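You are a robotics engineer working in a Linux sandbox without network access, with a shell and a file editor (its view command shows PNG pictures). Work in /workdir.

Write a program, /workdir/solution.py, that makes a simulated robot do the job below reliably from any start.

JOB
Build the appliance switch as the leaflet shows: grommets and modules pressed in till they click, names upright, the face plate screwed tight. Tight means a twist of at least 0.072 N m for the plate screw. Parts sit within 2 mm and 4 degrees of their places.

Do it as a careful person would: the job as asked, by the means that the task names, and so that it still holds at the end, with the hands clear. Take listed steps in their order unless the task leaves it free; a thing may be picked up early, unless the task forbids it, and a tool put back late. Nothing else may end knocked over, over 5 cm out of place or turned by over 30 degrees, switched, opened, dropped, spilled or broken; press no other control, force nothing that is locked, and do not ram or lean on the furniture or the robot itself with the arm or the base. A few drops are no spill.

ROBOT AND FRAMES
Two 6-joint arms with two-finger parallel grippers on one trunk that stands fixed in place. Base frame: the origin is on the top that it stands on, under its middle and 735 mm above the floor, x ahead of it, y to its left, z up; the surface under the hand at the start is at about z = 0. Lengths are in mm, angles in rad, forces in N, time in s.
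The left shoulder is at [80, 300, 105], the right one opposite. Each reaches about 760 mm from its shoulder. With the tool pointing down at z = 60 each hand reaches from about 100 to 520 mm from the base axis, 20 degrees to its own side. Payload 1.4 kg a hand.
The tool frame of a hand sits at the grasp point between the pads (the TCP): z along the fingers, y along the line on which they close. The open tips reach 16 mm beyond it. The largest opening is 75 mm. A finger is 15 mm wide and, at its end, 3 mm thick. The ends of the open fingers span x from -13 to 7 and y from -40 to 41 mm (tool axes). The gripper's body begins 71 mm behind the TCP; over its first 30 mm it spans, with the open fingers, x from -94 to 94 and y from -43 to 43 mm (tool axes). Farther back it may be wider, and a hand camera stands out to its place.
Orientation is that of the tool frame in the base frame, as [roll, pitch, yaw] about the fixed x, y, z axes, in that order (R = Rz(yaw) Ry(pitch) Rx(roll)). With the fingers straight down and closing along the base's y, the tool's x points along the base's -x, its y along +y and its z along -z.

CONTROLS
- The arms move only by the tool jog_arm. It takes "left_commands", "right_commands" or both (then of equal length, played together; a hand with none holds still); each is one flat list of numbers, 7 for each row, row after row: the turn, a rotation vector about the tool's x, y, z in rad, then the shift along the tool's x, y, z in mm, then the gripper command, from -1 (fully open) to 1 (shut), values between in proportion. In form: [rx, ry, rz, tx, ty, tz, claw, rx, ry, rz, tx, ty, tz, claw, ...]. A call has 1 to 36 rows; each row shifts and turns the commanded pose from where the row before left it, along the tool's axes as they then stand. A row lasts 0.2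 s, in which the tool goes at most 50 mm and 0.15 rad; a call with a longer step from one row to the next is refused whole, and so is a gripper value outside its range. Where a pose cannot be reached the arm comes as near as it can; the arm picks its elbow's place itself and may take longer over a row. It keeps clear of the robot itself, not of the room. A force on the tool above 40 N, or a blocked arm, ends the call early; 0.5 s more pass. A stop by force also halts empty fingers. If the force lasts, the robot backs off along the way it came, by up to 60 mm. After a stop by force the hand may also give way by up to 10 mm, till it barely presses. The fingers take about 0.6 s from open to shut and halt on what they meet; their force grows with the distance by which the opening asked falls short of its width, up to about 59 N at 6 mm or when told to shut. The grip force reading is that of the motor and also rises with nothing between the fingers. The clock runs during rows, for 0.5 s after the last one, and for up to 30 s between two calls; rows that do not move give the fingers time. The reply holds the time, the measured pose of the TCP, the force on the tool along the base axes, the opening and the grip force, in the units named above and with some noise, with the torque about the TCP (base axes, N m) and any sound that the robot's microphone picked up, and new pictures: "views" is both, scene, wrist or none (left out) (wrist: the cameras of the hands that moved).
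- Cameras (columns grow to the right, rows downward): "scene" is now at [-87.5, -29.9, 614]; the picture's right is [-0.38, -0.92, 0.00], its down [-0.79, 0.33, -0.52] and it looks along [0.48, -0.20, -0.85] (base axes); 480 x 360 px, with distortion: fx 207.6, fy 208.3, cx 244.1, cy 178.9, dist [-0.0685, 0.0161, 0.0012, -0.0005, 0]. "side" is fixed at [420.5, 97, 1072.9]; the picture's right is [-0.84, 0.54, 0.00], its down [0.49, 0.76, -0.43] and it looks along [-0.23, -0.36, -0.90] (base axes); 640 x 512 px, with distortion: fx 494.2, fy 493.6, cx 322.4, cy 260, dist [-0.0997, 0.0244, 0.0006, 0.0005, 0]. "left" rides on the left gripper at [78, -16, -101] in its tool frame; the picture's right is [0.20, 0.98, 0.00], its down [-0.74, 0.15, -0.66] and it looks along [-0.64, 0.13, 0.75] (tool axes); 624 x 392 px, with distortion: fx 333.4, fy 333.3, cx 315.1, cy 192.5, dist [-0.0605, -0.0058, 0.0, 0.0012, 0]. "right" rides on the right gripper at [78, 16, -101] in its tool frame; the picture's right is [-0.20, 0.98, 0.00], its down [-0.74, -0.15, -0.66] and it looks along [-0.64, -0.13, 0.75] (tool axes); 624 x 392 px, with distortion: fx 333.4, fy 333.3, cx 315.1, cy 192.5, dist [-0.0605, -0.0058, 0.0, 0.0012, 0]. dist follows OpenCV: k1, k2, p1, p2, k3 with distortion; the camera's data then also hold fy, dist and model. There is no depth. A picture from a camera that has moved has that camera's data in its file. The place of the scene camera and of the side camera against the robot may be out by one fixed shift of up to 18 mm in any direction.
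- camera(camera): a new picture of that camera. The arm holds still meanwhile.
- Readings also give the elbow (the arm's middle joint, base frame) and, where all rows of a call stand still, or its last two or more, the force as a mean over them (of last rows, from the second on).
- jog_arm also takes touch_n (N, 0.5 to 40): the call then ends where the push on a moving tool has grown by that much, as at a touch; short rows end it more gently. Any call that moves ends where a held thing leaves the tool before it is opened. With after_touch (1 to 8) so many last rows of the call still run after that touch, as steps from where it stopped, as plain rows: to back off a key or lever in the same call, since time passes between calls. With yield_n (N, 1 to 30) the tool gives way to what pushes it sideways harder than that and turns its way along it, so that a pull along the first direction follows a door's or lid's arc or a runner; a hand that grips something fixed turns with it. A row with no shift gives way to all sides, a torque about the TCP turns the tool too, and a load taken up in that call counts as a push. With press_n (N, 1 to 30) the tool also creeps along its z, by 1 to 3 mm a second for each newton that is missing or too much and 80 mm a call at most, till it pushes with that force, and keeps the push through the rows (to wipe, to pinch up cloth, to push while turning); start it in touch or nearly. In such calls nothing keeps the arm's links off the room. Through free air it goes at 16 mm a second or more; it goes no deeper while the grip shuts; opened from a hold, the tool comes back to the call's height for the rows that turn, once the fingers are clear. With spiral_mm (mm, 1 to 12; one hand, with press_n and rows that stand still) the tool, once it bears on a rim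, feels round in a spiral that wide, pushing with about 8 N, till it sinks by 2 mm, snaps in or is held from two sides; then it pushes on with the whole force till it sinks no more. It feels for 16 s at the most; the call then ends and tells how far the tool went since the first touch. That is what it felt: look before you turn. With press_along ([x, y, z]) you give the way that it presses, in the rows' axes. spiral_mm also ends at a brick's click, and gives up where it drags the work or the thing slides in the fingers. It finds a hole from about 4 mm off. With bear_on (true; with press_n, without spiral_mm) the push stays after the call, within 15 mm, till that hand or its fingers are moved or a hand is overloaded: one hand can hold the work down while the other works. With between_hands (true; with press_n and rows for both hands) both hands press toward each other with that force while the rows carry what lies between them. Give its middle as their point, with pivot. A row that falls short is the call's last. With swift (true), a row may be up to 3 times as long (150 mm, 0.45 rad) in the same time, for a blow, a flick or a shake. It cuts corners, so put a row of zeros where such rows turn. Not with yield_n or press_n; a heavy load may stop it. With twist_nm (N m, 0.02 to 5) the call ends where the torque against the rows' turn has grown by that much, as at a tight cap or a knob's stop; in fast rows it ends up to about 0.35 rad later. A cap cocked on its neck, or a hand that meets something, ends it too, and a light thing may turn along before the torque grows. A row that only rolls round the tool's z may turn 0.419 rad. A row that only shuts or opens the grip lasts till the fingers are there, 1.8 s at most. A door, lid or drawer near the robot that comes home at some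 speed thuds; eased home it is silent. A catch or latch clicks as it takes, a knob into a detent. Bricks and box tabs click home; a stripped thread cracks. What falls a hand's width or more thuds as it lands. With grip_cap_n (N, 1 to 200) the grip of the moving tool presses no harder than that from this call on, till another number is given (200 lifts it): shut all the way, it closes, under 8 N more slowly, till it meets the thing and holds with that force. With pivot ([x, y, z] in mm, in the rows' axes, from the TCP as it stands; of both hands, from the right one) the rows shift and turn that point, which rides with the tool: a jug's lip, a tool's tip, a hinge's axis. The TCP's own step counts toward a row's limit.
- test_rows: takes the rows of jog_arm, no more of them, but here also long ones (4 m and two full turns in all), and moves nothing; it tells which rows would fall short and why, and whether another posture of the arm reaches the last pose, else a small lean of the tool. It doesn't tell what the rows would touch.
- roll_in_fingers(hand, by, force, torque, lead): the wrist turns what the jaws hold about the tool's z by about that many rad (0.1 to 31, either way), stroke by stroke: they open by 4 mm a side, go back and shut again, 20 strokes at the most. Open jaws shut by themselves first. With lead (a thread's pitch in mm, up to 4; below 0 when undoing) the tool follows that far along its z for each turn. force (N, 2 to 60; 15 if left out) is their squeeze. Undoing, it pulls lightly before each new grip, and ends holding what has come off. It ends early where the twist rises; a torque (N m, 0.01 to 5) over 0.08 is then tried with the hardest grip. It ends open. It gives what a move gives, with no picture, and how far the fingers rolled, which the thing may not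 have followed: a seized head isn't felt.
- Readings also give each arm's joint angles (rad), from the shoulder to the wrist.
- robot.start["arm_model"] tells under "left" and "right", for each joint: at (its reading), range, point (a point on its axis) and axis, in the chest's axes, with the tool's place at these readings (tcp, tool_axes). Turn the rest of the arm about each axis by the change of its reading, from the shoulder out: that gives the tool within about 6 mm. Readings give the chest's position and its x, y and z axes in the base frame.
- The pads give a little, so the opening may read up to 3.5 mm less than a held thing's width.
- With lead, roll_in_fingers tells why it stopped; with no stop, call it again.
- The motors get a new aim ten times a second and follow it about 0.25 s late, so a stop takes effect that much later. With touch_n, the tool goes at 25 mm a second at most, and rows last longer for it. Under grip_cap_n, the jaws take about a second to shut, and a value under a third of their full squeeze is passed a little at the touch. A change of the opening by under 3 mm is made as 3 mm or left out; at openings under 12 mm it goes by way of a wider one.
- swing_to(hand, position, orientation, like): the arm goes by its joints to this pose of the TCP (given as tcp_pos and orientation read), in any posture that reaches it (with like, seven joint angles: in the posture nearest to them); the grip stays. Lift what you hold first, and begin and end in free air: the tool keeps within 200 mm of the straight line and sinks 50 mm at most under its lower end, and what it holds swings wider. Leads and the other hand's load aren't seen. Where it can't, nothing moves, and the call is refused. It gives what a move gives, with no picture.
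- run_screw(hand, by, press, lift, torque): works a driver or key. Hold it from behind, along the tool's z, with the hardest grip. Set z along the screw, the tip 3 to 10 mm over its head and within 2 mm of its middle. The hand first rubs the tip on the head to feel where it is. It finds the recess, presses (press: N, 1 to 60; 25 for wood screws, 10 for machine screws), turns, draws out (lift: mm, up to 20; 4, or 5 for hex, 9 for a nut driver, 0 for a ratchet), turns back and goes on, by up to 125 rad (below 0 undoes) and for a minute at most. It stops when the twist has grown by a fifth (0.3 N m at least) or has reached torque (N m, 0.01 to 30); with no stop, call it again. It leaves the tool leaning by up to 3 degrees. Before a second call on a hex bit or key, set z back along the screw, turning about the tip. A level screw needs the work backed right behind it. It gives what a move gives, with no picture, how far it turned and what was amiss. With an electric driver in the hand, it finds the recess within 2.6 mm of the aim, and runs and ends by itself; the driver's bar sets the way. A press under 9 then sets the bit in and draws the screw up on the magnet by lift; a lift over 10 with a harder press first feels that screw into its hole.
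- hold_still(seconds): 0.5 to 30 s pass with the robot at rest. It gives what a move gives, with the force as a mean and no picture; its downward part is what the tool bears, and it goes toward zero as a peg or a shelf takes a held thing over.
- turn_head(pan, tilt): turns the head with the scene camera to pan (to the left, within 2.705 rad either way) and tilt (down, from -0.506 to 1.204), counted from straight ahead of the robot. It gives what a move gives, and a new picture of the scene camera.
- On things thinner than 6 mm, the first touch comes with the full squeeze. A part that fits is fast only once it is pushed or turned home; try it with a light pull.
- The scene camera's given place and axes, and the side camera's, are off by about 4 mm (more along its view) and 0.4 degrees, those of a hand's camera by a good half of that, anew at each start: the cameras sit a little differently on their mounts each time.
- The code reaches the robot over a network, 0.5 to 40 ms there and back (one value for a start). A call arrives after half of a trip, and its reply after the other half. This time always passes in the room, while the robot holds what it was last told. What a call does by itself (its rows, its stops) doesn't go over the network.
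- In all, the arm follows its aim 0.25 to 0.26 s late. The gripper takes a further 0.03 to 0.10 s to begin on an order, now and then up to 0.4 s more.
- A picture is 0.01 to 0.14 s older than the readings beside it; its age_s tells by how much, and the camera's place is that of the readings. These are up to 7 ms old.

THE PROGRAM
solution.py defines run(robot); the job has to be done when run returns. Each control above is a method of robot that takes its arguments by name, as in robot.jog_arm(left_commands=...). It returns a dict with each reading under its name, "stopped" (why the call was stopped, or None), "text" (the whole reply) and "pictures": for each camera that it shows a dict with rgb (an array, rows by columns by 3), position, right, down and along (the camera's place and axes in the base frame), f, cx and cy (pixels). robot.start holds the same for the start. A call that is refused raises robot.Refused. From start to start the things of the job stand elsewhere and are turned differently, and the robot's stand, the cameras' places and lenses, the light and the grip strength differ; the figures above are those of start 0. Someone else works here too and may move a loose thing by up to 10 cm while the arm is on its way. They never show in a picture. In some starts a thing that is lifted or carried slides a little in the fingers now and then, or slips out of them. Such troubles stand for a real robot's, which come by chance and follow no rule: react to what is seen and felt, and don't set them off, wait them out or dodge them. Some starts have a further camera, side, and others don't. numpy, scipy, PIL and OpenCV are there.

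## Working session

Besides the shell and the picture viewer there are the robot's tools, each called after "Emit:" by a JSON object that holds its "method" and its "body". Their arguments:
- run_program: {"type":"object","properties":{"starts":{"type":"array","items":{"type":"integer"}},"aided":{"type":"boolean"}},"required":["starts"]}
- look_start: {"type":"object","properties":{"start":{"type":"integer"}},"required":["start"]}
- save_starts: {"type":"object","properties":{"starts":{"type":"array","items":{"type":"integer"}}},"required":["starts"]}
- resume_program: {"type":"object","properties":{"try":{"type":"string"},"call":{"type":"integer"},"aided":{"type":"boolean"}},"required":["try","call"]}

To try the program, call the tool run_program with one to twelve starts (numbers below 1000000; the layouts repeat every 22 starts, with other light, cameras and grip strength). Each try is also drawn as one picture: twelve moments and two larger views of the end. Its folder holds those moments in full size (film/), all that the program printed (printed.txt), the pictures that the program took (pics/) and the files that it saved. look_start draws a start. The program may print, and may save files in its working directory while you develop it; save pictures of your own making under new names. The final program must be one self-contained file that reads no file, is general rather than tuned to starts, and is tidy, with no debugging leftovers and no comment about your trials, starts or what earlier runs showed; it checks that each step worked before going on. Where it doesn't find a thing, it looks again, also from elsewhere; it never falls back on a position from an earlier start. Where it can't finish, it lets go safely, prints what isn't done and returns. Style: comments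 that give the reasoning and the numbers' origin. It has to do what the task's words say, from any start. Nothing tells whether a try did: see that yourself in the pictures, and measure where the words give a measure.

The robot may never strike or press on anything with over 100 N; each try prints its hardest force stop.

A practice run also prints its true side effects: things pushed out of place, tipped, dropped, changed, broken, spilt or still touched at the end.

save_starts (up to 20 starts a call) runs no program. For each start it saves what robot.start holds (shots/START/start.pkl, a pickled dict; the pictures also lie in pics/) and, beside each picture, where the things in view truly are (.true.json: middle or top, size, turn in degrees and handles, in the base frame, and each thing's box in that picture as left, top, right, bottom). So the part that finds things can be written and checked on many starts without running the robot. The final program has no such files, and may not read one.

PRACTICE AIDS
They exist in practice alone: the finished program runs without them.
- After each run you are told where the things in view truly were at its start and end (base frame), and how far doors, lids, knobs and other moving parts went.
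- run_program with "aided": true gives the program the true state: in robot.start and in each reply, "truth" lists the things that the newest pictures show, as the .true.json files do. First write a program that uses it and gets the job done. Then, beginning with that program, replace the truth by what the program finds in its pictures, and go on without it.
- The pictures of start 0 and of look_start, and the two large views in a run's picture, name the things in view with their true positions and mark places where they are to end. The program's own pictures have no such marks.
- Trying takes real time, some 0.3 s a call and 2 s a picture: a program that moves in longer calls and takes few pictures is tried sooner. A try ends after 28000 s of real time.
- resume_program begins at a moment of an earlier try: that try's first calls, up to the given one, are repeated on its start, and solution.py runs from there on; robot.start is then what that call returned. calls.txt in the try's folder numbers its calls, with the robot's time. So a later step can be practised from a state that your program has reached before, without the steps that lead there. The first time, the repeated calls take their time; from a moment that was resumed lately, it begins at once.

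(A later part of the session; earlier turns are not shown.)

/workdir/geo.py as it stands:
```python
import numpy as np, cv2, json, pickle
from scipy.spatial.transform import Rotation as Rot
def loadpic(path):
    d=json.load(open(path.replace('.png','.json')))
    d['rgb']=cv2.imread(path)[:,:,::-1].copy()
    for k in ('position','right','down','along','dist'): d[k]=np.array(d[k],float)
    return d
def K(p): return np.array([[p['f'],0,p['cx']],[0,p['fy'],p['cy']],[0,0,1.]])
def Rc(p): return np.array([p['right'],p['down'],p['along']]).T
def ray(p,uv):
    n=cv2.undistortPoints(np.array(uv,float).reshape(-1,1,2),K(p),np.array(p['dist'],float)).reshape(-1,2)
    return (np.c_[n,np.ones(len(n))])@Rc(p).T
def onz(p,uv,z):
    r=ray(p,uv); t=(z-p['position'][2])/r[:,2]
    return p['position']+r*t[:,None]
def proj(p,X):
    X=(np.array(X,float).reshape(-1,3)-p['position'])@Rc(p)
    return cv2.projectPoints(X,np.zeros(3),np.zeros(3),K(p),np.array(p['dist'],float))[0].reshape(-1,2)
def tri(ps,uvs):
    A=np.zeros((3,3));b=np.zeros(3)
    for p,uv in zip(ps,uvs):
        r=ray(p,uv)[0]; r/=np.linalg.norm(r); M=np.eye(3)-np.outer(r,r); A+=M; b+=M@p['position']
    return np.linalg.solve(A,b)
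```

```bash
cd /workdir; cat src/g_build.py
```

```text
# ---------------------------------------------------------------------------------------------
# The job
# ---------------------------------------------------------------------------------------------

class Step:
    """A part and its seat in the box's frame; entry is the height at which it starts to go in.

    Parts are held with the camera looking along their -y, so for a part that is alike either way
    round the seat's yaw says from which side the hand comes.
    """

    def __init__(self, title, kind, seat, entry, name=None):
        self.title, self.kind, self.seat, self.entry, self.name = title, kind, seat, entry, name


def leaflet_steps():
    """The leaflet's steps up to the screws."""
    # The fingers slope outward on the side away from the camera: that side faces the box's middle.
    steps = [Step(f"{side} grommet", GROMMETS, flat(*hole, FLOOR - FLANGE[0], yaw), FLOOR)
             for side, hole, yaw in zip(("left", "right"), HOLES, (0, np.pi))]
    steps += [Step(f"{side} yoke", YOKES, flat(x, 0, LEDGE, np.pi), RIM - 1)
              for side, x in zip(("top", "bottom"), ROWS)]
    # A row is filled toward the camera, so that no neighbour hides the next window.
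    top = LEDGE + THICK
    for x, names in zip(ROWS, np.reshape(list(COLOURS), (2, 4)).tolist()):
        steps += [Step(f"{name} module", MODULES, flat(x, y, top - BEZEL[0]), top, name)
                  for y, name in zip(WINDOWS[::-1], names[::-1])]
    return steps + [Step("face plate", PLATES, flat(0, 0, RIM, np.pi), RIM + THICK)]


SCREW_SLOTS = (20, -20)     # y of the screws in their block
SCREW_FOOT = 11             # the height of their feet there
SCREW_PROUD = 5             # how far a head stands over the plate before it is turned
PITCH = 0.8                 # of an M5 thread
TWIST = 0.08                # N m: the 0.072 asked for, and a margin


class Builder:
    def __init__(self, robot):
        self.arm = Arm(robot, "right")
        self.eye = Eye(self.arm)
        self.table = Table(self.eye)
        self.built = BOX            # the box and what is in it, in the box's frame
        self.held = None            # the held part's pose in the tool's frame
        self.slots = list(SCREW_SLOTS)

    def prepare(self):
        self.arm.anchor()
        self.eye.calibrate()
        self.table.survey()

    def persist(self, title, attempt, tries=8):
        """Tries a step until it has worked. Each try starts from what is seen and felt then."""
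        for _ in range(tries):
            try:
                return attempt()
            except Failed as trouble:
                print(f"{title}: {trouble}")
                self.rise()
        raise Failed(f"{title}: given up")

    def rise(self, height=105):
        arm = self.arm
        if arm.tool[2, 3] < height - 5:
            arm.move(arm.leaned(moved(arm.tool, z=12)), pace=10, learn=False)
            arm.move(arm.leaned(at_height(arm.tool, max(height, arm.tool[2, 3]))))

    def holds(self, kind):
        """The pads give, so a held part reads up to 3.5 mm narrower than it is."""
        return self.arm.claw == 1 and -3.6 < self.arm.opening - kind.width < 1.5

    # ----- taking parts -----

    def plan_grasp(self, thing):
        """The plainest way to take a thing that is in reach and clear of everything else.

        Turns the thing's frame so that the camera looks along its y. Gives the tool's pose in that
        frame and the opening with which to come.
        """
        arm, kind = self.arm, thing.kind
        blocks = [(self.eye.box @ B, half) for B, half in self.built.blocks]
        blocks += [block for block in self.table.obstacles() if not np.allclose(block[0], thing.block()[0])]
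        bearing = np.arctan2(*(thing.pose[:2, 3] - arm.axis)[::-1])
        tips = max(kind.tips, 2 - thing.pose[2, 3])
        sides = (-1, 1) if kind is MODULES else (-1,)
        # A lean across the pads tips the part as they shut, which a screw in its hole won't do.
        cants = (0,) if kind is SCREWS else (0, -0.08, 0.08, -0.16, 0.16)
        options = []
        for k, side, lean, cant, room in itertools.product(range(kind.turns), sides, np.arange(-1, 7) / 10,
                                                           cants, (7, 4.5)):
            T = thing.pose @ flat(yaw=2 * np.pi * k / kind.turns)
            hold = hand_at(0, 0, tips, side * np.pi / 2, lean) @ pose(rotation=turn([cant, 0, 0]))
            cost = (abs(wrap(yaw_of(T) + side * np.pi / 2 - bearing)) + 3 * (side > 0)
                    + 4 * abs(lean - 0.3 * (kind is SCREWS)) + 15 * abs(cant) + 0.4 * (7 - room))
            options.append((cost, T, hold @ pose((0, 0, -TIPS)), kind.width + 2 * room))
        best = (-np.inf,)
        for cost, T, hold, opening in sorted(options, key=lambda option: option[0]):
            if -cost < best[0]:
                break
            if arm.joints_for(T @ hold, margin=0.035) is None:
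                continue
            way, points = arm.way_out(T @ hold, 105), hand_points(opening)
            way += [pose((a[:3, 3] + b[:3, 3]) / 2, b[:3, :3]) for a, b in zip(way, way[1:])]
            room = clearance(np.vstack([apply(tool, points) for tool in way]), blocks)
            # A move ends up to 3 mm off, so each millimetre less than that weighs heavily.
            best = max(best, (min(room - 3.5, 0) - cost, T, hold, opening), key=lambda option: option[0])
        if len(best) == 1:
            raise Failed(f"the {kind.name} is out of reach")
        _, thing.pose, hold, opening = best
        return hold, opening

    def shut_on(self, thing):
        """Grips, and works out how the part lies then: flat pads square it and centre it."""
        arm, kind = self.arm, thing.kind
        arm.grip(0)
        if not self.holds(kind):
            opening = arm.opening
            arm.grip(kind.width + 10)
            raise Failed(f"the fingers shut to {opening} mm, which is no {kind.name}")
        held = inverse(arm.tool) @ thing.pose
        pinch = apply(held, (0, 0, kind.tips + 4)) * [1, 0, 1]
        held[:3, :3] = turn(np.cross(held[:3, 0], [0, np.sign(held[1, 0]), 0])) @ held[:3, :3]
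        self.held = pose(pinch, held[:3, :3]) @ pose((0, 0, -kind.tips - 4))

    def pick(self, step):
        """Comes down in stages and looks again at each, since the part may be moved meanwhile."""
        arm, table, kind = self.arm, self.table, step.kind
        thing = table.find(kind, step.name)
        hold, opening = self.plan_grasp(thing)
        arm.ask(opening)
        arm.travel(moved(thing.pose @ hold, z=45))
        view = self.eye.look()
        table.confirm(thing, view, 30 if kind in FLAT else 15)
        if kind in SMALL:
            table.scan(view, SMALL)
        hold, opening = self.plan_grasp(thing)
        arm.ask(opening)
        over = arm.leaned(moved(thing.pose @ hold, z=kind.size[2] - kind.tips + 8))
        if np.linalg.norm(gap(over, arm.tool)[3:]) > 0.5:
            arm.travel(over)
        else:
            arm.move(over)
        table.confirm(thing, self.eye.look(), 6)
        if kind is MODULES and table.choose(kind, step.name) is not thing:
            raise Failed("from close by, the module has another colour")
        grasp = arm.leaned(thing.pose @ hold)
        arm.move(at_height(grasp, (grasp[2, 3] + over[2, 3]) / 2), grasp, pace=15)
        arm.level(grasp[2, 3])
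        table.confirm(thing, self.eye.look(), 3)
        table.forget(thing)
        self.shut_on(thing)
        arm.move(arm.leaned(moved(grasp, z=30)), pace=20)
        self.see_held(kind, self.eye.look(), 0)

    def see_held(self, kind, view, ignore=1.2):
        """Finds the part in the fingers, where it may have slid. Less than ignore mm is noise."""
        guess = self.arm.tool @ self.held
        fits = [Fit(view, kind.shape, moved(guess, z=-slid), [2, 2, 1, 0.03, 0.03, 0.05], (8, 6, 4, 3, 2))
                for slid in (0, 4, 8)]
        fit = max(fits, key=lambda fit: fit.match + 0.05 * (fit is fits[0]))
        if not self.holds(kind) or fit.match < 0.65:
            raise Failed(f"the {kind.name} does not show in the fingers as it was taken")
        if np.linalg.norm(gap(fit.pose, guess) * [1, 1, 1, 30, 30, 30]) > ignore:
            self.held = inverse(self.arm.tool) @ fit.pose
        return Shape((kind.shape, fit.pose))

    # ----- putting them in -----

    def see_box(self, view, front=None, shape=None):
        """The box's pose as this view has it. Close up that beats the calibration by a millimetre."""
        fit = Fit(view, shape or self.built, self.eye.box, [1.5] * 3 + [0.006] * 3, front=front)
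        if fit.match < 0.55:
            raise Failed("the box is not where it was")
        return fit.pose

    def line_up(self, aim, above, within=0.45):
        """Settles the held part over its entry, looking again until that changes nothing.

        aim takes a view and gives the part's pose at the entry.
        """
        for round_ in range(4):
            entry, before = aim(self.eye.look()), self.arm.aim
            self.arm.settle(entry @ inverse(self.held), self.held[:3, 3], within, above, afresh=round_ == 0)
            if self.arm.aim is before:
                break
        return entry

    def enter(self, entry, depth):
        """Lowers the held part through its entry. If it stands on the rim, it is rubbed round."""
        arm, foot = self.arm, self.held[:3, 3]

        def height():
            return (arm.tool @ self.held)[2, 3] - entry[2, 3]

        arm.sink(height() + depth, foot)
        if height() > -2.5:
            arm.sink(3, foot)
        if height() > -2.5:
            pressed = arm.q + arm.sag + arm.lag_for([0, 0, -3], foot)
            arm.send([pressed + arm.lag_for([*heading(k * np.pi / 3) * (1 + k / 9), 0], foot) for k in range(18)]
                     + [pressed])
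        if height() > -2.5:
            raise Failed("it stands on the rim")

    def press(self, seated, forces):
        """Pushes harder and harder, straight down, until there is a click."""
        arm, foot = self.arm, self.held[:3, 3]
        for force in forces:
            if "snap" in arm.heard:
                break
            q = arm.joints_for(at_height(seated, arm.tool[2, 3]), arm.q)
            arm.ramp(q + arm.sag + arm.lag_for([0, 0, -force], foot), 3)
        arm.ramp(arm.q + arm.sag, 3)

    def let_go(self, opening):
        self.held = None
        self.arm.grip(opening)
        self.rise(110)

    def insert(self, step):
        arm, kind = self.arm, step.kind
        over = at_height(self.eye.box @ step.seat, step.entry + 14) @ inverse(self.held)
        arm.travel(over, 85 + kind.tips + TIPS + (10 if kind in FLAT else 0))

        def aim(view):
            box = self.see_box(view, self.see_held(kind, view))
            return box @ at_height(step.seat, step.entry)

        entry = self.line_up(aim, 8)
        arm.heard = ""
        if kind is PLATES:
            # The fingertips would stand on the modules, so the plate is let go just over them.
            arm.sink(arm.tool[2, 3] - TIPS - entry[2, 3] - 1, self.held[:3, 3])
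            return self.let_go(kind.width + 3)
        self.enter(entry, 4.5)
        # From here on the part is not to be pulled: the box would come up with it.
        try:
            seated = moved(entry, z=step.seat[2, 3] - step.entry) @ inverse(self.held)
            arm.move(seated, pace=8, learn=False)
            self.press(seated, range(11, 40, 4) if kind.clicks else [5])
        finally:
            self.let_go(kind.width + 6)

    def inspect(self, step):
        """Checks that the part sits in its place, and that it has clicked if it should."""
        view, kind = self.eye.look(), step.kind
        box = self.see_box(view, Shape((kind.shape, self.eye.box @ step.seat)))
        fit = Fit(view, kind.shape, box @ step.seat, [2, 2, 3, 0.03, 0.03, 0.05], front=Shape((self.built, box)))
        off = gap(fit.pose, box @ step.seat)
        if fit.match < 0.65 or np.linalg.norm(off[:2]) > 2.2 or off[2] > 2.8 or abs(off[3:]).max() > 0.06:
            raise Failed(f"it does not sit in its place (match {fit.match:.2f}, off by {off.round(2)})")
        if kind.clicks and "snap" not in self.arm.heard:
            raise Failed("it has not clicked")

    def fit_part(self, step):
        def attempt():
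            if self.held is None or not self.holds(step.kind):
                self.held = None
                self.arm.anchor()
                self.pick(step)
            self.insert(step)
            self.inspect(step)

        self.persist(step.title, attempt)
        self.built = Shape((self.built, np.eye(4)), (step.kind.shape, step.seat))
        if step.name:
            self.table.names.remove(step.name)

    # ----- the screws -----

    def pick_screw(self):
        arm, table = self.arm, self.table
        block = table.find(BLOCKS)
        block.pose = flat(*block.pose[:3, 3], wrap(yaw_of(block.pose), np.pi))
        screw = Thing(SCREWS, block.pose @ pose((0, self.slots[0], SCREW_FOOT)))
        hold, opening = self.plan_grasp(screw)
        slot = inverse(block.pose) @ screw.pose
        arm.ask(opening)
        arm.travel(moved(screw.pose @ hold, z=40))
        table.confirm(block, self.eye.look(), 15)
        arm.move(arm.leaned(moved(block.pose @ slot @ hold, z=14)))
        table.confirm(block, self.eye.look(), 6)
        grasp = block.pose @ slot @ hold
        arm.settle(grasp, (0, 0, TIPS), 0.6, 10)
        arm.level(grasp[2, 3], 0.6)
        table.confirm(block, self.eye.look(), 3)
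        screw.pose = block.pose @ slot
        self.shut_on(screw)
        self.slots.pop(0)
        arm.sink(-14)
        arm.move(arm.leaned(moved(grasp, z=40)), pace=15)

    def see_hole(self, view, post):
        """The mouth of the plate's hole over a post."""
        plate = Fit(view, PLATE, self.eye.box @ pose((0, 0, RIM)), [1.5] * 3 + [0.006] * 3)
        if plate.match < 0.55:
            raise Failed("the face plate is not where it was")
        return apply(plate.pose, (0, post, THICK))

    def set_screw(self, post):
        """Stands a screw in its hole."""
        arm = self.arm
        if self.held is None or not self.holds(SCREWS):
            self.held = None
            arm.anchor()
            self.pick_screw()
        yaw = yaw_of(self.eye.box) + np.pi / 2 - 0.2
        arm.travel(flat(*apply(self.eye.box, (0, post, RIM + THICK + 12)), yaw) @ inverse(self.held), 120)

        def aim(view):
            if not self.holds(SCREWS):
                raise Failed("the screw is not in the fingers")
            return flat(*self.see_hole(view, post), yaw)

        entry = self.line_up(aim, 5, 0.3)
        self.enter(entry, 3.5)
        try:
            seated = moved(entry, z=-8) @ inverse(self.held)
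            arm.move(seated, pace=6, learn=False)
            self.press(seated, [4])
        finally:
            self.let_go(20)

    def tighten(self, post):
        """Turns a screw in by its head, stroke by stroke, until the twist is reached."""
        arm = self.arm
        arm.anchor()
        arm.ask(17)
        hole = apply(self.eye.box, (0, post, RIM + THICK))
        bearing = np.arctan2(*(hole[:2] - arm.axis)[::-1])
        first, last = bearing + 1.35, bearing - 1.45        # as much as goes into one call
        arm.travel(hand_at(*hole[:2], 110, bearing))
        hole = self.see_hole(self.eye.look(), post)

        def over(yaw, height):
            return hand_at(*hole[:2], hole[2] + TIPS + height, yaw)

        # The head is only 4 mm high, so the plate's height is taken by touch.
        arm.move(over(first, 12))
        arm.settle(over(first, 0), (0, 0, TIPS), 0.7, 11)
        arm.level(over(first, 2)[2, 3])
        arm.sink(4)
        arm.ramp(arm.q + arm.sag + arm.lag_for([0, 0, -4]), 3)
        arm.ramp(arm.q + arm.sag, 2)
        touch = arm.tool[2, 3] - TIPS - hole[2]
        if abs(touch) > 4:
            raise Failed("the fingertips do not meet the plate beside the screw")
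        hole[2] += touch
        stops, proud = 0, SCREW_PROUD
        for _ in range(26):
            height = max(proud - 2, 0.7)
            # The wrist is led into the stroke's direction first, or its friction would count as twist.
            arm.move(over(first + 0.2, height + 1.5), over(first, height + 1))
            arm.level(over(first, height)[2, 3], 0.5)
            arm.grip(0)
            try:
                if not self.holds(SCREWS):
                    raise Failed(f"the fingers shut to {arm.opening} mm, which is no screw's head")
                if stops == 2:
                    # A last stroke in which the pads slip leaves all the twist that they can give.
                    return arm.move(over(first - 1.2, height), pace=20, learn=False)
                arm.move(over(last, height - 0.3), learn=False, twist_nm=TWIST)
                stops, proud = 0, proud - PITCH * (first - last) / (2 * np.pi)
            except Failed as trouble:
                if "torque" in str(trouble):
                    stops, proud = stops + 1, 0
                elif "left the tool" not in str(trouble):
                    raise
            finally:
                arm.grip(17)
        raise Failed("the twist does not rise")

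    def withdraw(self):
        self.rise(120)
        self.arm.ask(75)
        self.arm.travel(hand_at(*(self.arm.axis + 280 * heading(-1.1)), 140, -1.1), 120)


def run(robot):
    builder = Builder(robot)
    jobs = [("finding the things", builder.prepare)]
    jobs += [(step.title, partial(builder.fit_part, step)) for step in leaflet_steps()]
    for verb, action in (("setting", builder.set_screw), ("tightening", builder.tighten)):
        for side, post in zip(("left", "right"), POSTS):
            title = f"{verb} the {side} screw"
            jobs.append((title, partial(builder.persist, title, partial(action, post), 4)))
    try:
        while jobs:
            jobs[0][1]()
            jobs.pop(0)
        print("The switch is built.")
    except (Failed, robot.Refused) as trouble:
        print(f"Stopped: {trouble}. Not done: {', '.join(title for title, _ in jobs)}.")
    builder.withdraw()
```

```bash
cd /workdir; cat dev.py dev2.py; cat lib.py
```

```text
# ---- development wrapper
import pickle,time,traceback,builtins,sys,os
np.set_printoptions(suppress=True,precision=2,linewidth=200)
LOG=[];VIEWS=[];MOVES=[]
class Rec:
    def __init__(s,r): s._r=r; s.start=r.start; s.Refused=r.Refused; s.n=0; s.npic={}
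    def __getattr__(s,name):
        f=getattr(s._r,name)
        def call(**kw):
            s.n+=1; rep=f(**kw)
            for k in rep.get('pictures',{}): s.npic[k]=s.npic.get(k,0)+1
            LOG.append((name,{k:v for k,v in kw.items() if 'commands' not in k},{k:v for k,v in rep.items() if k not in('pictures','text')})); return rep
        return call
_look=Eye.look
def look(s,*a,**k):
    v=_look(s,*a,**k); v.n=len(VIEWS)
    VIEWS.append(dict(side=s.arm.side,call=s.arm.robot.n,k=s.arm.robot.npic[s.arm.side],camera=v.camera,tool=s.arm.tool,q=s.arm.q,opening=s.arm.opening,box=s.box)); return v
Eye.look=look
_send=Arm.send
def send(s,aims,**k):
    q0=s.q; a0=s.aim
    try: _send(s,aims,**k)
    finally: MOVES.append((s.robot.n,q0,a0,s.aim,s.q,s.sag.copy(),len(aims)))
Arm.send=send
def s6(d): return (np.asarray(d)*[1,1,1,1e3,1e3,1e3]).round(1)
T0=time.time()
def note(*a):
    t=next((r['time'] for n,k,r in LOG[::-1] if 'time' in r),0)
    NOTES.write(f'[{len(LOG)} v{len(VIEWS)-1} {t:.0f}s] '+' '.join(f'{x:.2f}' if isinstance(x,float) else str(x) for x in a)+'\n'); NOTES.flush()
_run=run
def run(robot):
    global NOTES
    NOTES=open('notes.txt','w')
    try: _run(Rec(robot))
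    except Exception: print(traceback.format_exc()[-1500:]); note(traceback.format_exc())
    finally: pickle.dump(dict(log=LOG,views=VIEWS,moves=MOVES,real=(T0,time.time()),start={k:v for k,v in robot.start.items() if k!='pictures'}),open('log.pkl','wb'))

# ---- tracing
def things(name=''):
    t=next((r['truth'] for n,k,r in LOG[::-1] if r.get('truth')),[]); t=t['things'] if isinstance(t,dict) else t
    return [x for x in t if name in x['name']]
def trace(cls,name,fmt=None):
    f=getattr(cls,name)
    def g(s,*a,**k):
        try: r=f(s,*a,**k)
        except Failed as e:
            if not getattr(e,'told',0): note('  !!',name,str(e)[:150]); e.told=1
            raise
        if fmt:
            m=fmt(s,r,*a,**k)
            if m is not None: note(' ',name,*m)
        return r
    setattr(cls,name,g)
FITS=[]
_fi=Fit.__init__
def fi(s,view,shape,guess,*a,**k): _fi(s,view,shape,guess,*a,**k); s.guess=guess; FITS.append(s); del FITS[:-8]
Fit.__init__=fi
def fs(f): return (f'{f.match:.2f}/{f.shown:.1f}',s6(gap(f.pose,f.guess)))
def bestfit(n): return fs(max(FITS[-n:],key=lambda f:f.match))
trace(Table,'confirm',lambda s,r,t,v,rad:(t.kind.name,*bestfit(2),t.colours[-1] if t.colours else ''))
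trace(Table,'survey',lambda s,r:[f'\n      {t.kind.name} {t.pose[:3,3].round()} {np.degrees(yaw_of(t.pose)):.0f} m{t.match:.2f} {t.colour() if t.colours else ""}' for t in s.things])
trace(Eye,'calibrate',lambda s,r:('off',s.arm.offsets*1e3,'box',s6(to_step(s.box)),'mount',s6(to_step(inverse(MOUNT)@s.mount)),len(s.sightings)))
_cl=clearance
trace(Builder,'plan_grasp',lambda s,r,t:(t.pose[:3,3].round(),'yaw %.0f'%np.degrees(wrap(yaw_of(t.pose@r[0])+np.pi)),'z',(r[0][:3,2]).round(2),'open',r[1],'room %.1f'%clearance(apply(t.pose@r[0],hand_points(r[1])),[b for b in s.table.obstacles() if not np.allclose(b[0][:3,3],t.block()[0][:3,3])])))
trace(Builder,'shut_on',lambda s,r,t:(s.arm.opening,s.arm.reply['right_grip_force'],'held',s.held[:3,3].round(1)))
trace(Builder,'see_held',lambda s,r,*a:(*[f'{f.match:.2f}' for f in FITS[-3:]],s6(gap(max(FITS[-3:],key=lambda f:f.match+.05*(f is FITS[-3])).pose,FITS[-3].guess)),s.arm.opening))
trace(Builder,'see_box',lambda s,r,*a,**k:fs(FITS[-1]))
trace(Builder,'see_hole',lambda s,r,*a,**k:fs(FITS[-1]))
trace(Builder,'line_up',lambda s,r,*a:(s6(gap(s.arm.tool@s.held,r)),))
trace(Builder,'enter',lambda s,r,e,d:(s6(gap(s.arm.tool@s.held,e)),))
trace(Builder,'press',lambda s,r,S,f:(s6(gap(s.arm.tool,S)),s.arm.heard,'F',max(x[2]['right_ft_force'][2] for x in LOG[-4:] if 'right_ft_force' in x[2])))
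trace(Builder,'inspect',lambda s,r,st:fs(FITS[-1]))
trace(Arm,'play',lambda s,r,*a,**k:('heard',s.reply['heard']) if s.reply.get('heard','snap')!='snap' else ('stroke',s.opening,s.reply['right_grip_force'],'lag %.0f'%((s.aim-s.q-s.sag)[5]*1e3),s.tool[:3,3].round(1)) if 'twist_nm' in k else None)
for n in('pick','insert','pick_screw','tighten'): trace(Builder,n,lambda s,r,*a:('done',))
_persist=Builder.persist
STATES={}
def persist(s,title,*a,**k):
    def strip(t): return (t.kind.name,{k:v for k,v in t.__dict__.items() if k!='kind'})
    STATES[title]=pickle.dumps(dict(call=s.arm.robot.n+RESUME.get('call',0),arm={k:v for k,v in s.arm.__dict__.items() if k in('offsets','sag','claw','aim','ring')},eye={k:v for k,v in s.eye.__dict__.items() if k!='arm'},things=[strip(t) for t in s.table.things],names=s.table.names,built=s.built.__dict__,b={k:v for k,v in s.__dict__.items() if k not in('arm','eye','table','built')}))
    pickle.dump(STATES,open('states.pkl','wb')); note('==',title,'call',s.arm.robot.n+RESUME.get('call',0)); return _persist(s,title,*a,**k)
Builder.persist=persist
RESUME={}
if os.path.exists('/workdir/resume.txt'):
    _d,_title,_last=(open('/workdir/resume.txt').read().strip().split('|')+[''])[:3]
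    RESUME=pickle.loads(pickle.load(open(f'/workdir/runs/{_d}/states.pkl','rb'))[_title])
    def prepare(s):
        s.arm.__dict__.update(RESUME['arm']); s.eye.__dict__.update(RESUME['eye']); s.__dict__.update(RESUME['b']); s.table.names=RESUME['names']; s.built=Shape(); s.built.__dict__.update(RESUME['built'])
        K={k.name:k for k in globals().values() if isinstance(k,Kind)}
        for k,d in RESUME['things']: t=Thing(K[k],None); t.__dict__.update(d); s.table.things.append(t)
    Builder.prepare=prepare; GO=[0]; _fp=Builder.fit_part; _ps=Builder.persist
    def live(title):
        if title==_title: GO[0]=1
        r=GO[0]==1
        return r
    def fit_part(s,step):
        if live(step.title): _fp(s,step)
    def persist2(s,title,*a,**k):
        if live(title):
            _ps(s,title,*a,**k)
            if title==_last: GO[0]=2
    Builder.fit_part=fit_part; Builder.persist=persist2
import glob as _g
for _f in sorted(_g.glob('/workdir/src/[a-z]_*.py')): exec(compile(open(_f).read(),_f,'exec'))
import pickle,time,json
np.set_printoptions(suppress=True,precision=2,linewidth=200)
def draw(view,shape,T,sc=2,im=None,col=(0,255,0),front=None):
    if im is None:
        im=(view.image[:,:,::-1]*255).astype(np.uint8).copy(); im[view.free==0]=im[view.free==0]//2+np.array([60,0,0],np.uint8)
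        im=cv2.resize(im,None,fx=sc,fy=sc,interpolation=cv2.INTER_CUBIC)
    if shape is None: return im
    i=view.visible(shape,T,front)
    a=view.project(apply(T,shape.points[i]+shape.along[i]*.3));b=view.project(apply(T,shape.points[i]-shape.along[i]*.3))
    for p,q in zip(a,b): cv2.line(im,tuple((((p+.5)*sc-.5)*16).astype(int)),tuple((((q+.5)*sc-.5)*16).astype(int)),col,1,cv2.LINE_AA,4)
    return im
def tile(ims,cols,fn):
    ims=list(ims)
    h=max(i.shape[0] for i in ims); w=max(i.shape[1] for i in ims)
    ims=[cv2.copyMakeBorder(i,0,h-i.shape[0],0,w-i.shape[1],0) for i in ims]
    while len(ims)%cols: ims.append(ims[0]*0)
    cv2.imwrite(fn,np.vstack([np.hstack(ims[r:r+cols]) for r in range(0,len(ims),cols)]))
class Fake:
    def __init__(s,start): s.start=start; s.pic=start['pictures']['right']
    def camera(s,camera): return {'pictures':{'right':s.pic}}
import glob,os
from geo import loadpic
class Run:
    def __init__(s,d):
        s.d=d if '/' in d else sorted(glob.glob(f'/workdir/runs/{d}*'))[-1]; s.__dict__.update(pickle.load(open(s.d+'/log.pkl','rb')))
    def file(s,n):
        v=s.views[n]; fs=[f for f in sorted(glob.glob(f"{s.d}/pics/*_{v['side']}.png"),key=lambda f:int(os.path.basename(f).split('_')[0])) ]
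        return fs[v['k']-1+len(fs)-max(w['k'] for w in s.views if w['side']==v['side'])]
    def view(s,n):
        d=s.views[n]; v=View(loadpic(s.file(n)),d['camera']); v.q=d['q']; v.tool=d['tool']; v.opening=d['opening']; v.box=d['box']
        for h in hand_hulls(d['opening']): v.cover(apply(d['tool'],h))
        return v
def bundle(obs,mk,d,free,rounds=(3,2,2,1.5)):
    """obs: list of [view, guess, spread, front]; mk(d)->Shape"""
    d=dict(d); Ts=[o[1] for o in obs]
    for reach in rounds:
        sh=mk(d); ms=[]
        for o,T in zip(obs,Ts):
            i=o[0].visible(sh,T,o[3]); ms.append((i,*o[0].edges(apply(T,sh.points[i]),sh.along[i]@T[:3,:3].T,reach)))
        for it in range(3):
            sh=mk(d); shs=[mk({**d,k:d[k]+.01}) for k in free]; nf=len(free); N=nf+6*len(obs); A=1e-3*np.eye(N); b=np.zeros(N); rs=[]
            for k,(o,T,(i,n,m,c)) in enumerate(zip(obs,Ts,ms)):
                f=lambda T,P:((o[0].project(apply(T,P[i]))-m)*n).sum(1)
                r=f(T,sh.points); J=np.zeros((len(r),nf+6)); ix=np.r_[:nf,nf+6*k:nf+6*k+6]
                for a,s2 in enumerate(shs): J[:,a]=(f(T,s2.points)-r)/.01
                for a,e in enumerate([.01]*3+[1e-4]*3): J[:,nf+a]=(f(T@from_step(np.eye(6)[a]*e),sh.points)-r)/e
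                w=np.clip((c-.015)/.08,0,1)/(1+(r/(.2*reach))**2)/.16; A[np.ix_(ix,ix)]+=J.T@(J*w[:,None]); b[ix]+=J.T@(w*r); rs.append((i,r))
                p=1/np.square(o[2]); A[ix[nf:],ix[nf:]]+=p; b[ix[nf:]]+=p*to_step(inverse(o[1])@T)
            x=-np.linalg.solve(A,b)
            for a,k in enumerate(free): d[k]+=x[a]
            Ts=[T@from_step(x[nf+6*k:nf+6*k+6]) for k,T in enumerate(Ts)]
    print({k:round(float(d[k]),2) for k in free},'median miss',np.median(abs(np.concatenate([r for i,r in rs]))).round(2))
    return d,Ts
def sheet(obs,Ts,sh,fn,sc,size,cols,n):
    ims=[]
    for o,T in list(zip(obs,Ts))[::max(1,len(obs)//n)][:n]:
        im=draw(o[0],sh,T,sc,front=o[3]); c=o[0].project(apply(T,sh.points)).mean(0)*sc; ims.append(cv2.getRectSubPix(im,size,(round(c[0]),round(c[1]))))
    tile(ims,cols,fn)
def s6(d): return (np.asarray(d)*[1,1,1,1e3,1e3,1e3]).round(1)
```

```bash
cd /workdir; ls runs/024_start13 | head -20; ls runs/024_start13/pics | wc -l; wc -l runs/024_start*/notes.txt; cat runs/024_start13/printed.txt | cut -c1-200 | head -40
```

```text
calls.txt
film
film.png
log.pkl
notes.txt
pics
printed.txt
solution.py
states.pkl
328
  113 runs/024_start11/notes.txt
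  164 runs/024_start12/notes.txt
  403 runs/024_start13/notes.txt
  115 runs/024_start14/notes.txt
  234 runs/024_start15/notes.txt
  119 runs/024_start16/notes.txt
  103 runs/024_start17/notes.txt
  135 runs/024_start18/notes.txt
 1386 total
left grommet: it stands on the rim
left grommet: it stands on the rim
left grommet: it stands on the rim
freezer module: it stands on the rim
setting the right screw: the screw block is not where it was seen
setting the right screw: it stands on the rim
tightening the left screw: stopped in row 24 (right hand): the force on the tool passed its limit at 40 N (the readings are from after the stop); the commanded pose is now the measured one
The switch is built.
```

```bash
cd /workdir; cut -c1-190 runs/024_start13/notes.txt | sed -n 1,130p
```

```text
[19 v7 37s]   calibrate off [ 0.   -1.14  5.66 -3.72 -4.57 80.34] box [ 354.7 -290.5    0.     0.     0.     3.7] mount [-0.6 -1.5 -4.  -1.1 -1.6  4.8] 8
[40 v17 79s]   survey 
      grommet [ 340. -464.   -1.] -0 m0.95  
      grommet [ 437. -508.   -1.] -0 m0.95  
      module [ 140. -519.    3.] 26 m0.98 [0.84 0.42 0.17] 
      module [ 192. -596.    3.] -8 m1.00 [0.23 0.36 0.64] 
      module [ 253. -479.    1.] -24 m1.00 [0.41 0.3  0.53] 
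      module [ 334. -518.    1.] 8 m0.98 [0.71 0.2  0.17] 
      module [ 181. -371.    0.] 3 m0.98 [0.92 0.77 0.22] 
      screw block [ 495. -484.   -1.] 15 m1.00  
      module [ 277. -532.    2.] 1 m0.98 [0.29 0.53 0.34] 
      module [ 291. -583.    2.] 16 m1.00 [0.21 0.2  0.21] 
      module [ 316. -638.    3.] 12 m0.98 [0.57 0.58 0.6 ] 
      yoke [160. -85.  21.] 3 m0.99  
      yoke [238. -82.  21.] 3 m0.99  
      face plate [365. -76.  20.] 3 m0.94 
[40 v17 79s] == left grommet call 40
[41 v17 81s]   plan_grasp [ 340. -464.   -1.] yaw -30 z [ 0.  -0.1 -1. ] open 40 room 4.2
[43 v18 88s]   confirm grommet 0.91/1.0 [-1.  -1.1 -0.1 -4.5  1.5  0. ] 
[43 v18 88s]   plan_grasp [ 339. -465.   -0.] yaw 0 z [ 0. -0. -1.] open 40 room 8.5
[45 v19 93s]   confirm grommet 0.91/1.0 [-0.3  0.4  0.4 -4.3  1.7  0. ] 
[47 v20 94s]   confirm grommet 0.88/1.0 [ 0.2  0.4 -0.4 -7.5 -0.3  0. ] 
[48 v20 96s]   shut_on 24.80 52.30 held [-0.9 -0.  24.9]
[50 v21 97s]   see_held 0.86 0.62 0.39 [ 0.3 -0.1  0.2 -7.3  4.3  0.1] 24.80
[50 v21 97s]   pick done
[52 v22 104s]   see_held 0.93 0.53 0.54 [ 0.1  0.1  0.2 -1.8 -8.5  0.2] 24.80
[52 v22 104s]   see_box 0.95/0.7 [-0.   1.  -0.3  3.3 -1.2  1.9]
[54 v23 107s]   see_held 0.93 0.51 0.52 [ 0.   0.3  0.4  1.9 -2.4 -0. ] 24.80
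[54 v23 107s]   see_box 0.89/0.7 [-0.3 -0.1  0.1  4.1 -0.8 -2.3]
[57 v24 112s]   see_held 0.86 0.48 0.51 [  0.1   0.1   0.2  -3.4 -13.   -0. ] 24.80
[57 v24 112s]   see_box 0.93/0.7 [-0.1 -0.2  0.2  4.4 -1.1 -2.5]
[57 v24 112s]   line_up [  1.6   0.2   6.4  -8.1 -22.1  -3.2]
[60 v24 119s]   !! enter it stands on the rim
[64 v25 124s]   see_held 0.91 0.56 0.58 [ 0.1  0.3  0.3  3.  -7.4 -0. ] 24.80
[64 v25 124s]   see_box 0.96/0.7 [ 0.1  0.3 -0.4  2.2 -1.   0.6]
[67 v26 130s]   see_held 0.88 0.55 0.48 [  0.1   0.4   0.5   5.4 -11.3   0.3] 24.80
[67 v26 130s]   see_box 0.93/0.7 [ 0.  -0.   0.4  3.9 -1.4 -0.7]
[71 v27 138s]   see_held 0.90 0.49 0.46 [  0.1   0.3   0.4   5.2 -12.1   0.3] 24.80
[71 v27 138s]   see_box 0.90/0.7 [-0.  -0.4  0.   4.4 -1.6 -1.6]
[71 v27 138s]   line_up [  2.1   0.4   7.2   2.2 -23.7  -1.4]
[74 v27 145s]   !! enter it stands on the rim
[78 v28 150s]   see_held 0.91 0.55 0.52 [ 0.   0.1  0.2  4.1 -4.4  0. ] 24.80
[78 v28 150s]   see_box 0.93/0.7 [ 0.2  1.  -0.2  2.8 -2.1  1. ]
[87 v29 172s]   see_held 0.90 0.60 0.53 [  0.2   0.4   0.5   4.4 -17.3  -0. ] 24.80
[87 v29 172s]   see_box 0.91/0.7 [-0.   0.2  0.2  4.  -2.2 -0.1]
[89 v30 175s]   see_held 0.91 0.59 0.48 [  0.1   0.4   0.5   6.4 -10.7   0.3] 24.80
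[89 v30 175s]   see_box 0.90/0.7 [ 0.   0.4  0.2  2.6 -2.7  0. ]
[89 v30 175s]   line_up [  1.9   0.1   7.8  -3.3 -24.6  -0.5]
[92 v30 182s]   !! enter it stands on the rim
[96 v31 188s]   see_held 0.90 0.56 0.52 [ 0.1  0.2  0.2  4.7 -7.2 -0. ] 24.80
[96 v31 188s]   see_box 0.97/0.7 [-0.1  0.8 -0.2  2.4 -1.1  1. ]
[103 v32 204s]   see_held 0.90 0.49 0.41 [  0.2   0.1   0.2   3.5 -15.9   0.4] 24.80
[103 v32 204s]   see_box 0.92/0.7 [-0.   0.8  0.2  4.8 -1.4  1.5]
[103 v32 204s]   line_up [  1.9  -0.2   6.7  -6.4 -23.8   0.5]
[106 v32 211s]   enter [ -1.5  -1.8  -3.  -14.7   9.2   0.5]
[111 v32 217s]   press [-0.5 -2.  -1.3 -9.9 -1.1 -3.7] snap F 17.80
[114 v32 220s]   insert done
[115 v33 220s]   see_box 0.96/0.7 [-0.4  0.7  0.5  3.1 -1.5  1.1]
[115 v33 220s]   inspect 0.89/0.9 [-0.3 -1.  -1.9 -1.5  1.1  0.1]
[115 v33 220s] == right grommet call 115
[116 v33 221s]   plan_grasp [ 436. -510.   -1.] yaw -30 z [ 0. -0. -1.] open 40 room 7.9
[118 v34 227s]   confirm grommet 0.87/1.0 [-1.7  2.2  0.6 -1.8  1.7 -0. ] 
[118 v34 227s]   plan_grasp [ 434. -508.   -1.] yaw -30 z [ 0. -0. -1.] open 40 room 8.5
[120 v35 228s]   confirm grommet 0.84/1.0 [-0.3 -0.4  0.6 -2.8  3.6  0. ] 
[124 v36 232s]   confirm grommet 0.92/1.0 [-0.4 -0.9  1.1 -6.1  1.4  0. ] 
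[125 v36 233s]   shut_on 25.20 51.70 held [-0.6 -0.  24. ]
[127 v37 235s]   see_held 0.92 0.53 0.52 [ -0.3  -0.1   0.1 -15.4   4.7   0.4] 25.20
[127 v37 235s]   pick done
[130 v38 244s]   see_held 0.97 0.46 0.62 [-0.2 -0.   0.1  2.7 13.4  0.6] 24.80
[130 v38 244s]   see_box 0.83/0.7 [-0.3 -1.6 -0.3 -1.5 -2.  -2.2]
[137 v39 261s]   see_held 0.88 0.50 0.52 [-0.2 -0.   0.1 -1.5  8.8  0.1] 24.80
[137 v39 261s]   see_box 0.89/0.6 [-0.5 -1.3  0.2  2.4 -2.  -2.1]
[137 v39 261s]   line_up [  1.5  -0.1   4.6   0.  -18.8   5.2]
[140 v39 268s]   enter [-0.5  1.2 -4.4  7.4  6.   5.8]
[144 v39 273s]   press [ 0.2  1.  -1.   5.8 -3.8 -0.1] snap F 14.10
[147 v39 276s]   insert done
[148 v40 276s]   see_box 0.96/0.7 [-0.8 -1.2  0.4  1.7  0.5 -1.4]
[148 v40 276s]   inspect 0.90/0.8 [ 0.   0.9 -1.9 -5.2  4.8  0.3]
[148 v40 276s] == top yoke call 148
[149 v40 277s]   plan_grasp [238. -82.  21.] yaw 93 z [ 0. -0. -1.] open 62 room 17.1
[151 v41 281s]   confirm yoke 0.99/0.9 [-1.1 -0.6  0.5 17.6  7.7  4. ] 
[151 v41 281s]   plan_grasp [237. -79.  21.] yaw 93 z [ 0. -0. -1.] open 62 room 17.3
[153 v42 282s]   confirm yoke 0.98/0.9 [-0.   0.1 -0.1 19.9  8.5  1.2] 
[156 v43 285s]   confirm yoke 0.99/0.9 [-0.3  0.  -0.  21.8  9.5  0.8] 
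[157 v43 287s]   shut_on 47.20 51.90 held [-0.3 -0.  11.9]
[159 v44 288s]   see_held 0.99 0.49 0.46 [-0.1 -0.1  0.2 19.9 13.3  2.7] 47.20
[159 v44 288s]   pick done
[161 v45 292s]   see_held 0.95 0.97 0.48 [ 0.   0.1 -0.2  1.3 -0.4 -0.3] 47.20
[161 v45 292s]   see_box 0.92/0.4 [ 0.2 -1.5 -0.1  0.1 -2.4 -2.2]
[165 v46 301s]   see_held 0.97 0.97 0.46 [ 0.   0.  -0.1  1.2 -1.8 -0.5] 47.20
[165 v46 301s]   see_box 1.00/0.4 [ 0.2 -0.7  0.3  1.6 -4.5 -0.6]
[168 v47 306s]   see_held 0.96 0.68 0.50 [ 0.   0.  -0.1  1.5 -3.8 -0.8] 47.20
[168 v47 306s]   see_box 0.98/0.4 [ 0.2 -0.5  0.1 -0.2 -3.3 -0.2]
[170 v48 309s]   see_held 0.97 0.48 0.52 [ 0.   0.  -0.1  1.8 -3.6 -1. ] 47.20
[170 v48 309s]   see_box 0.97/0.4 [ 0.2 -0.9  0.2  0.1 -3.4 -0.5]
[173 v48 317s]   line_up [  1.2   0.3   7.5  10.5 -26.9  -4.2]
[174 v48 319s]   enter [-0.1 -0.1 -2.7  5.3  5.5 -3.2]
[177 v48 323s]   press [-0.7 -0.5 -0.   3.1  4.9 -2.8]  F 3.00
[180 v48 326s]   insert done
[181 v49 326s]   see_box 0.97/0.5 [-0.3 -0.5  0.6  1.  -0.4 -0.4]
[181 v49 326s]   inspect 0.99/0.9 [-0.1 -0.6  0.2  1.1  3.  -3.4]
[181 v49 326s] == bottom yoke call 181
[182 v49 327s]   plan_grasp [160. -85.  21.] yaw 93 z [ 0. -0. -1.] open 62 room 17.3
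[184 v50 331s]   confirm yoke 0.98/0.9 [ 1.3 -0.3  1.2 21.2 15.9  3. ] 
[184 v50 331s]   plan_grasp [158. -82.  22.] yaw 93 z [ 0. -0. -1.] open 62 room 18.5
[186 v51 332s]   confirm yoke 0.97/0.9 [-0.1 -0.3 -0.1 22.7 14.5  1.1] 
[192 v52 338s]   confirm yoke 0.96/0.9 [ 0.7 -0.7  0.3 24.2 17.5 -4.5] 
[193 v52 340s]   shut_on 47.20 52.00 held [ 1.5  0.  11.3]
[195 v53 341s]   see_held 0.99 0.56 0.46 [-0.2  0.9  0.8 27.5 15.8 -0.4] 47.20
[195 v53 341s]   pick done
[197 v54 345s]   see_held 0.97 0.97 0.48 [ 0.   0.  -0.1  2.1  0.9  0.3] 47.20
[197 v54 345s]   see_box 0.90/0.5 [ 0.2 -1.4  0.   4.4 -0.3 -3.3]
[199 v55 348s]   see_held 0.96 0.96 0.52 [ 0.1 -0.  -0.1  1.8  1.1  0.4] 47.20
[199 v55 348s]   see_box 0.89/0.5 [ 0.1 -1.   0.3  3.7 -0.7 -4.5]
[202 v56 354s]   see_held 0.97 0.59 0.52 [ 0.1  0.  -0.1  1.9  1.2  0.5] 47.20
[202 v56 354s]   see_box 0.89/0.5 [ 0.2  0.1  0.4  3.5 -0.7  0.6]
[205 v57 359s]   see_held 0.95 0.53 0.48 [ 0.1  0.  -0.1  2.2  0.1  0.1] 47.20
[205 v57 359s]   see_box 0.89/0.5 [-0.  -0.9  0.3  3.3  0.3 -3.1]
[212 v57 378s]   line_up [  1.5   0.4   7.4   8.7 -31.6  -1. ]
[213 v57 380s]   enter [-0.7  0.7 -4.5 -1.4 16.9  1.2]
[216 v57 384s]   press [0.2 1.1 0.  0.4 4.5 3.1]  F 2.90
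[219 v57 387s]   insert done
[220 v58 387s]   see_box 0.92/0.7 [-0.3 -0.3  0.4  5.6  0.7 -1.5]
[220 v58 387s]   inspect 0.98/0.9 [ 0.4  0.1 -0.4  4.2  5.2 -0.2]
[220 v58 387s] == tap module call 220
[221 v58 388s]   plan_grasp [ 181. -371.    0.] yaw -87 z [ 0. -0. -1.] open 52.10 room 21.1
[224 v59 397s]   confirm module 0.98/1.0 [ 0.3 -1.1  1.2 -9.7  3.9 -1.4] [0.86 0.7  0.07]
[224 v59 397s]   plan_grasp [ 181. -372.    1.] yaw -88 z [ 0. -0. -1.] open 52.10 room 22.3
[226 v60 399s]   confirm module 0.92/1.0 [  0.2   0.7  -0.  -10.7   3.5   5.7] [0.85 0.69 0.05]
[228 v61 400s]   confirm module 0.85/1.0 [ -0.2   0.1   0.4 -13.4  -2.2   0.7] [0.9  0.71 0.05]
```

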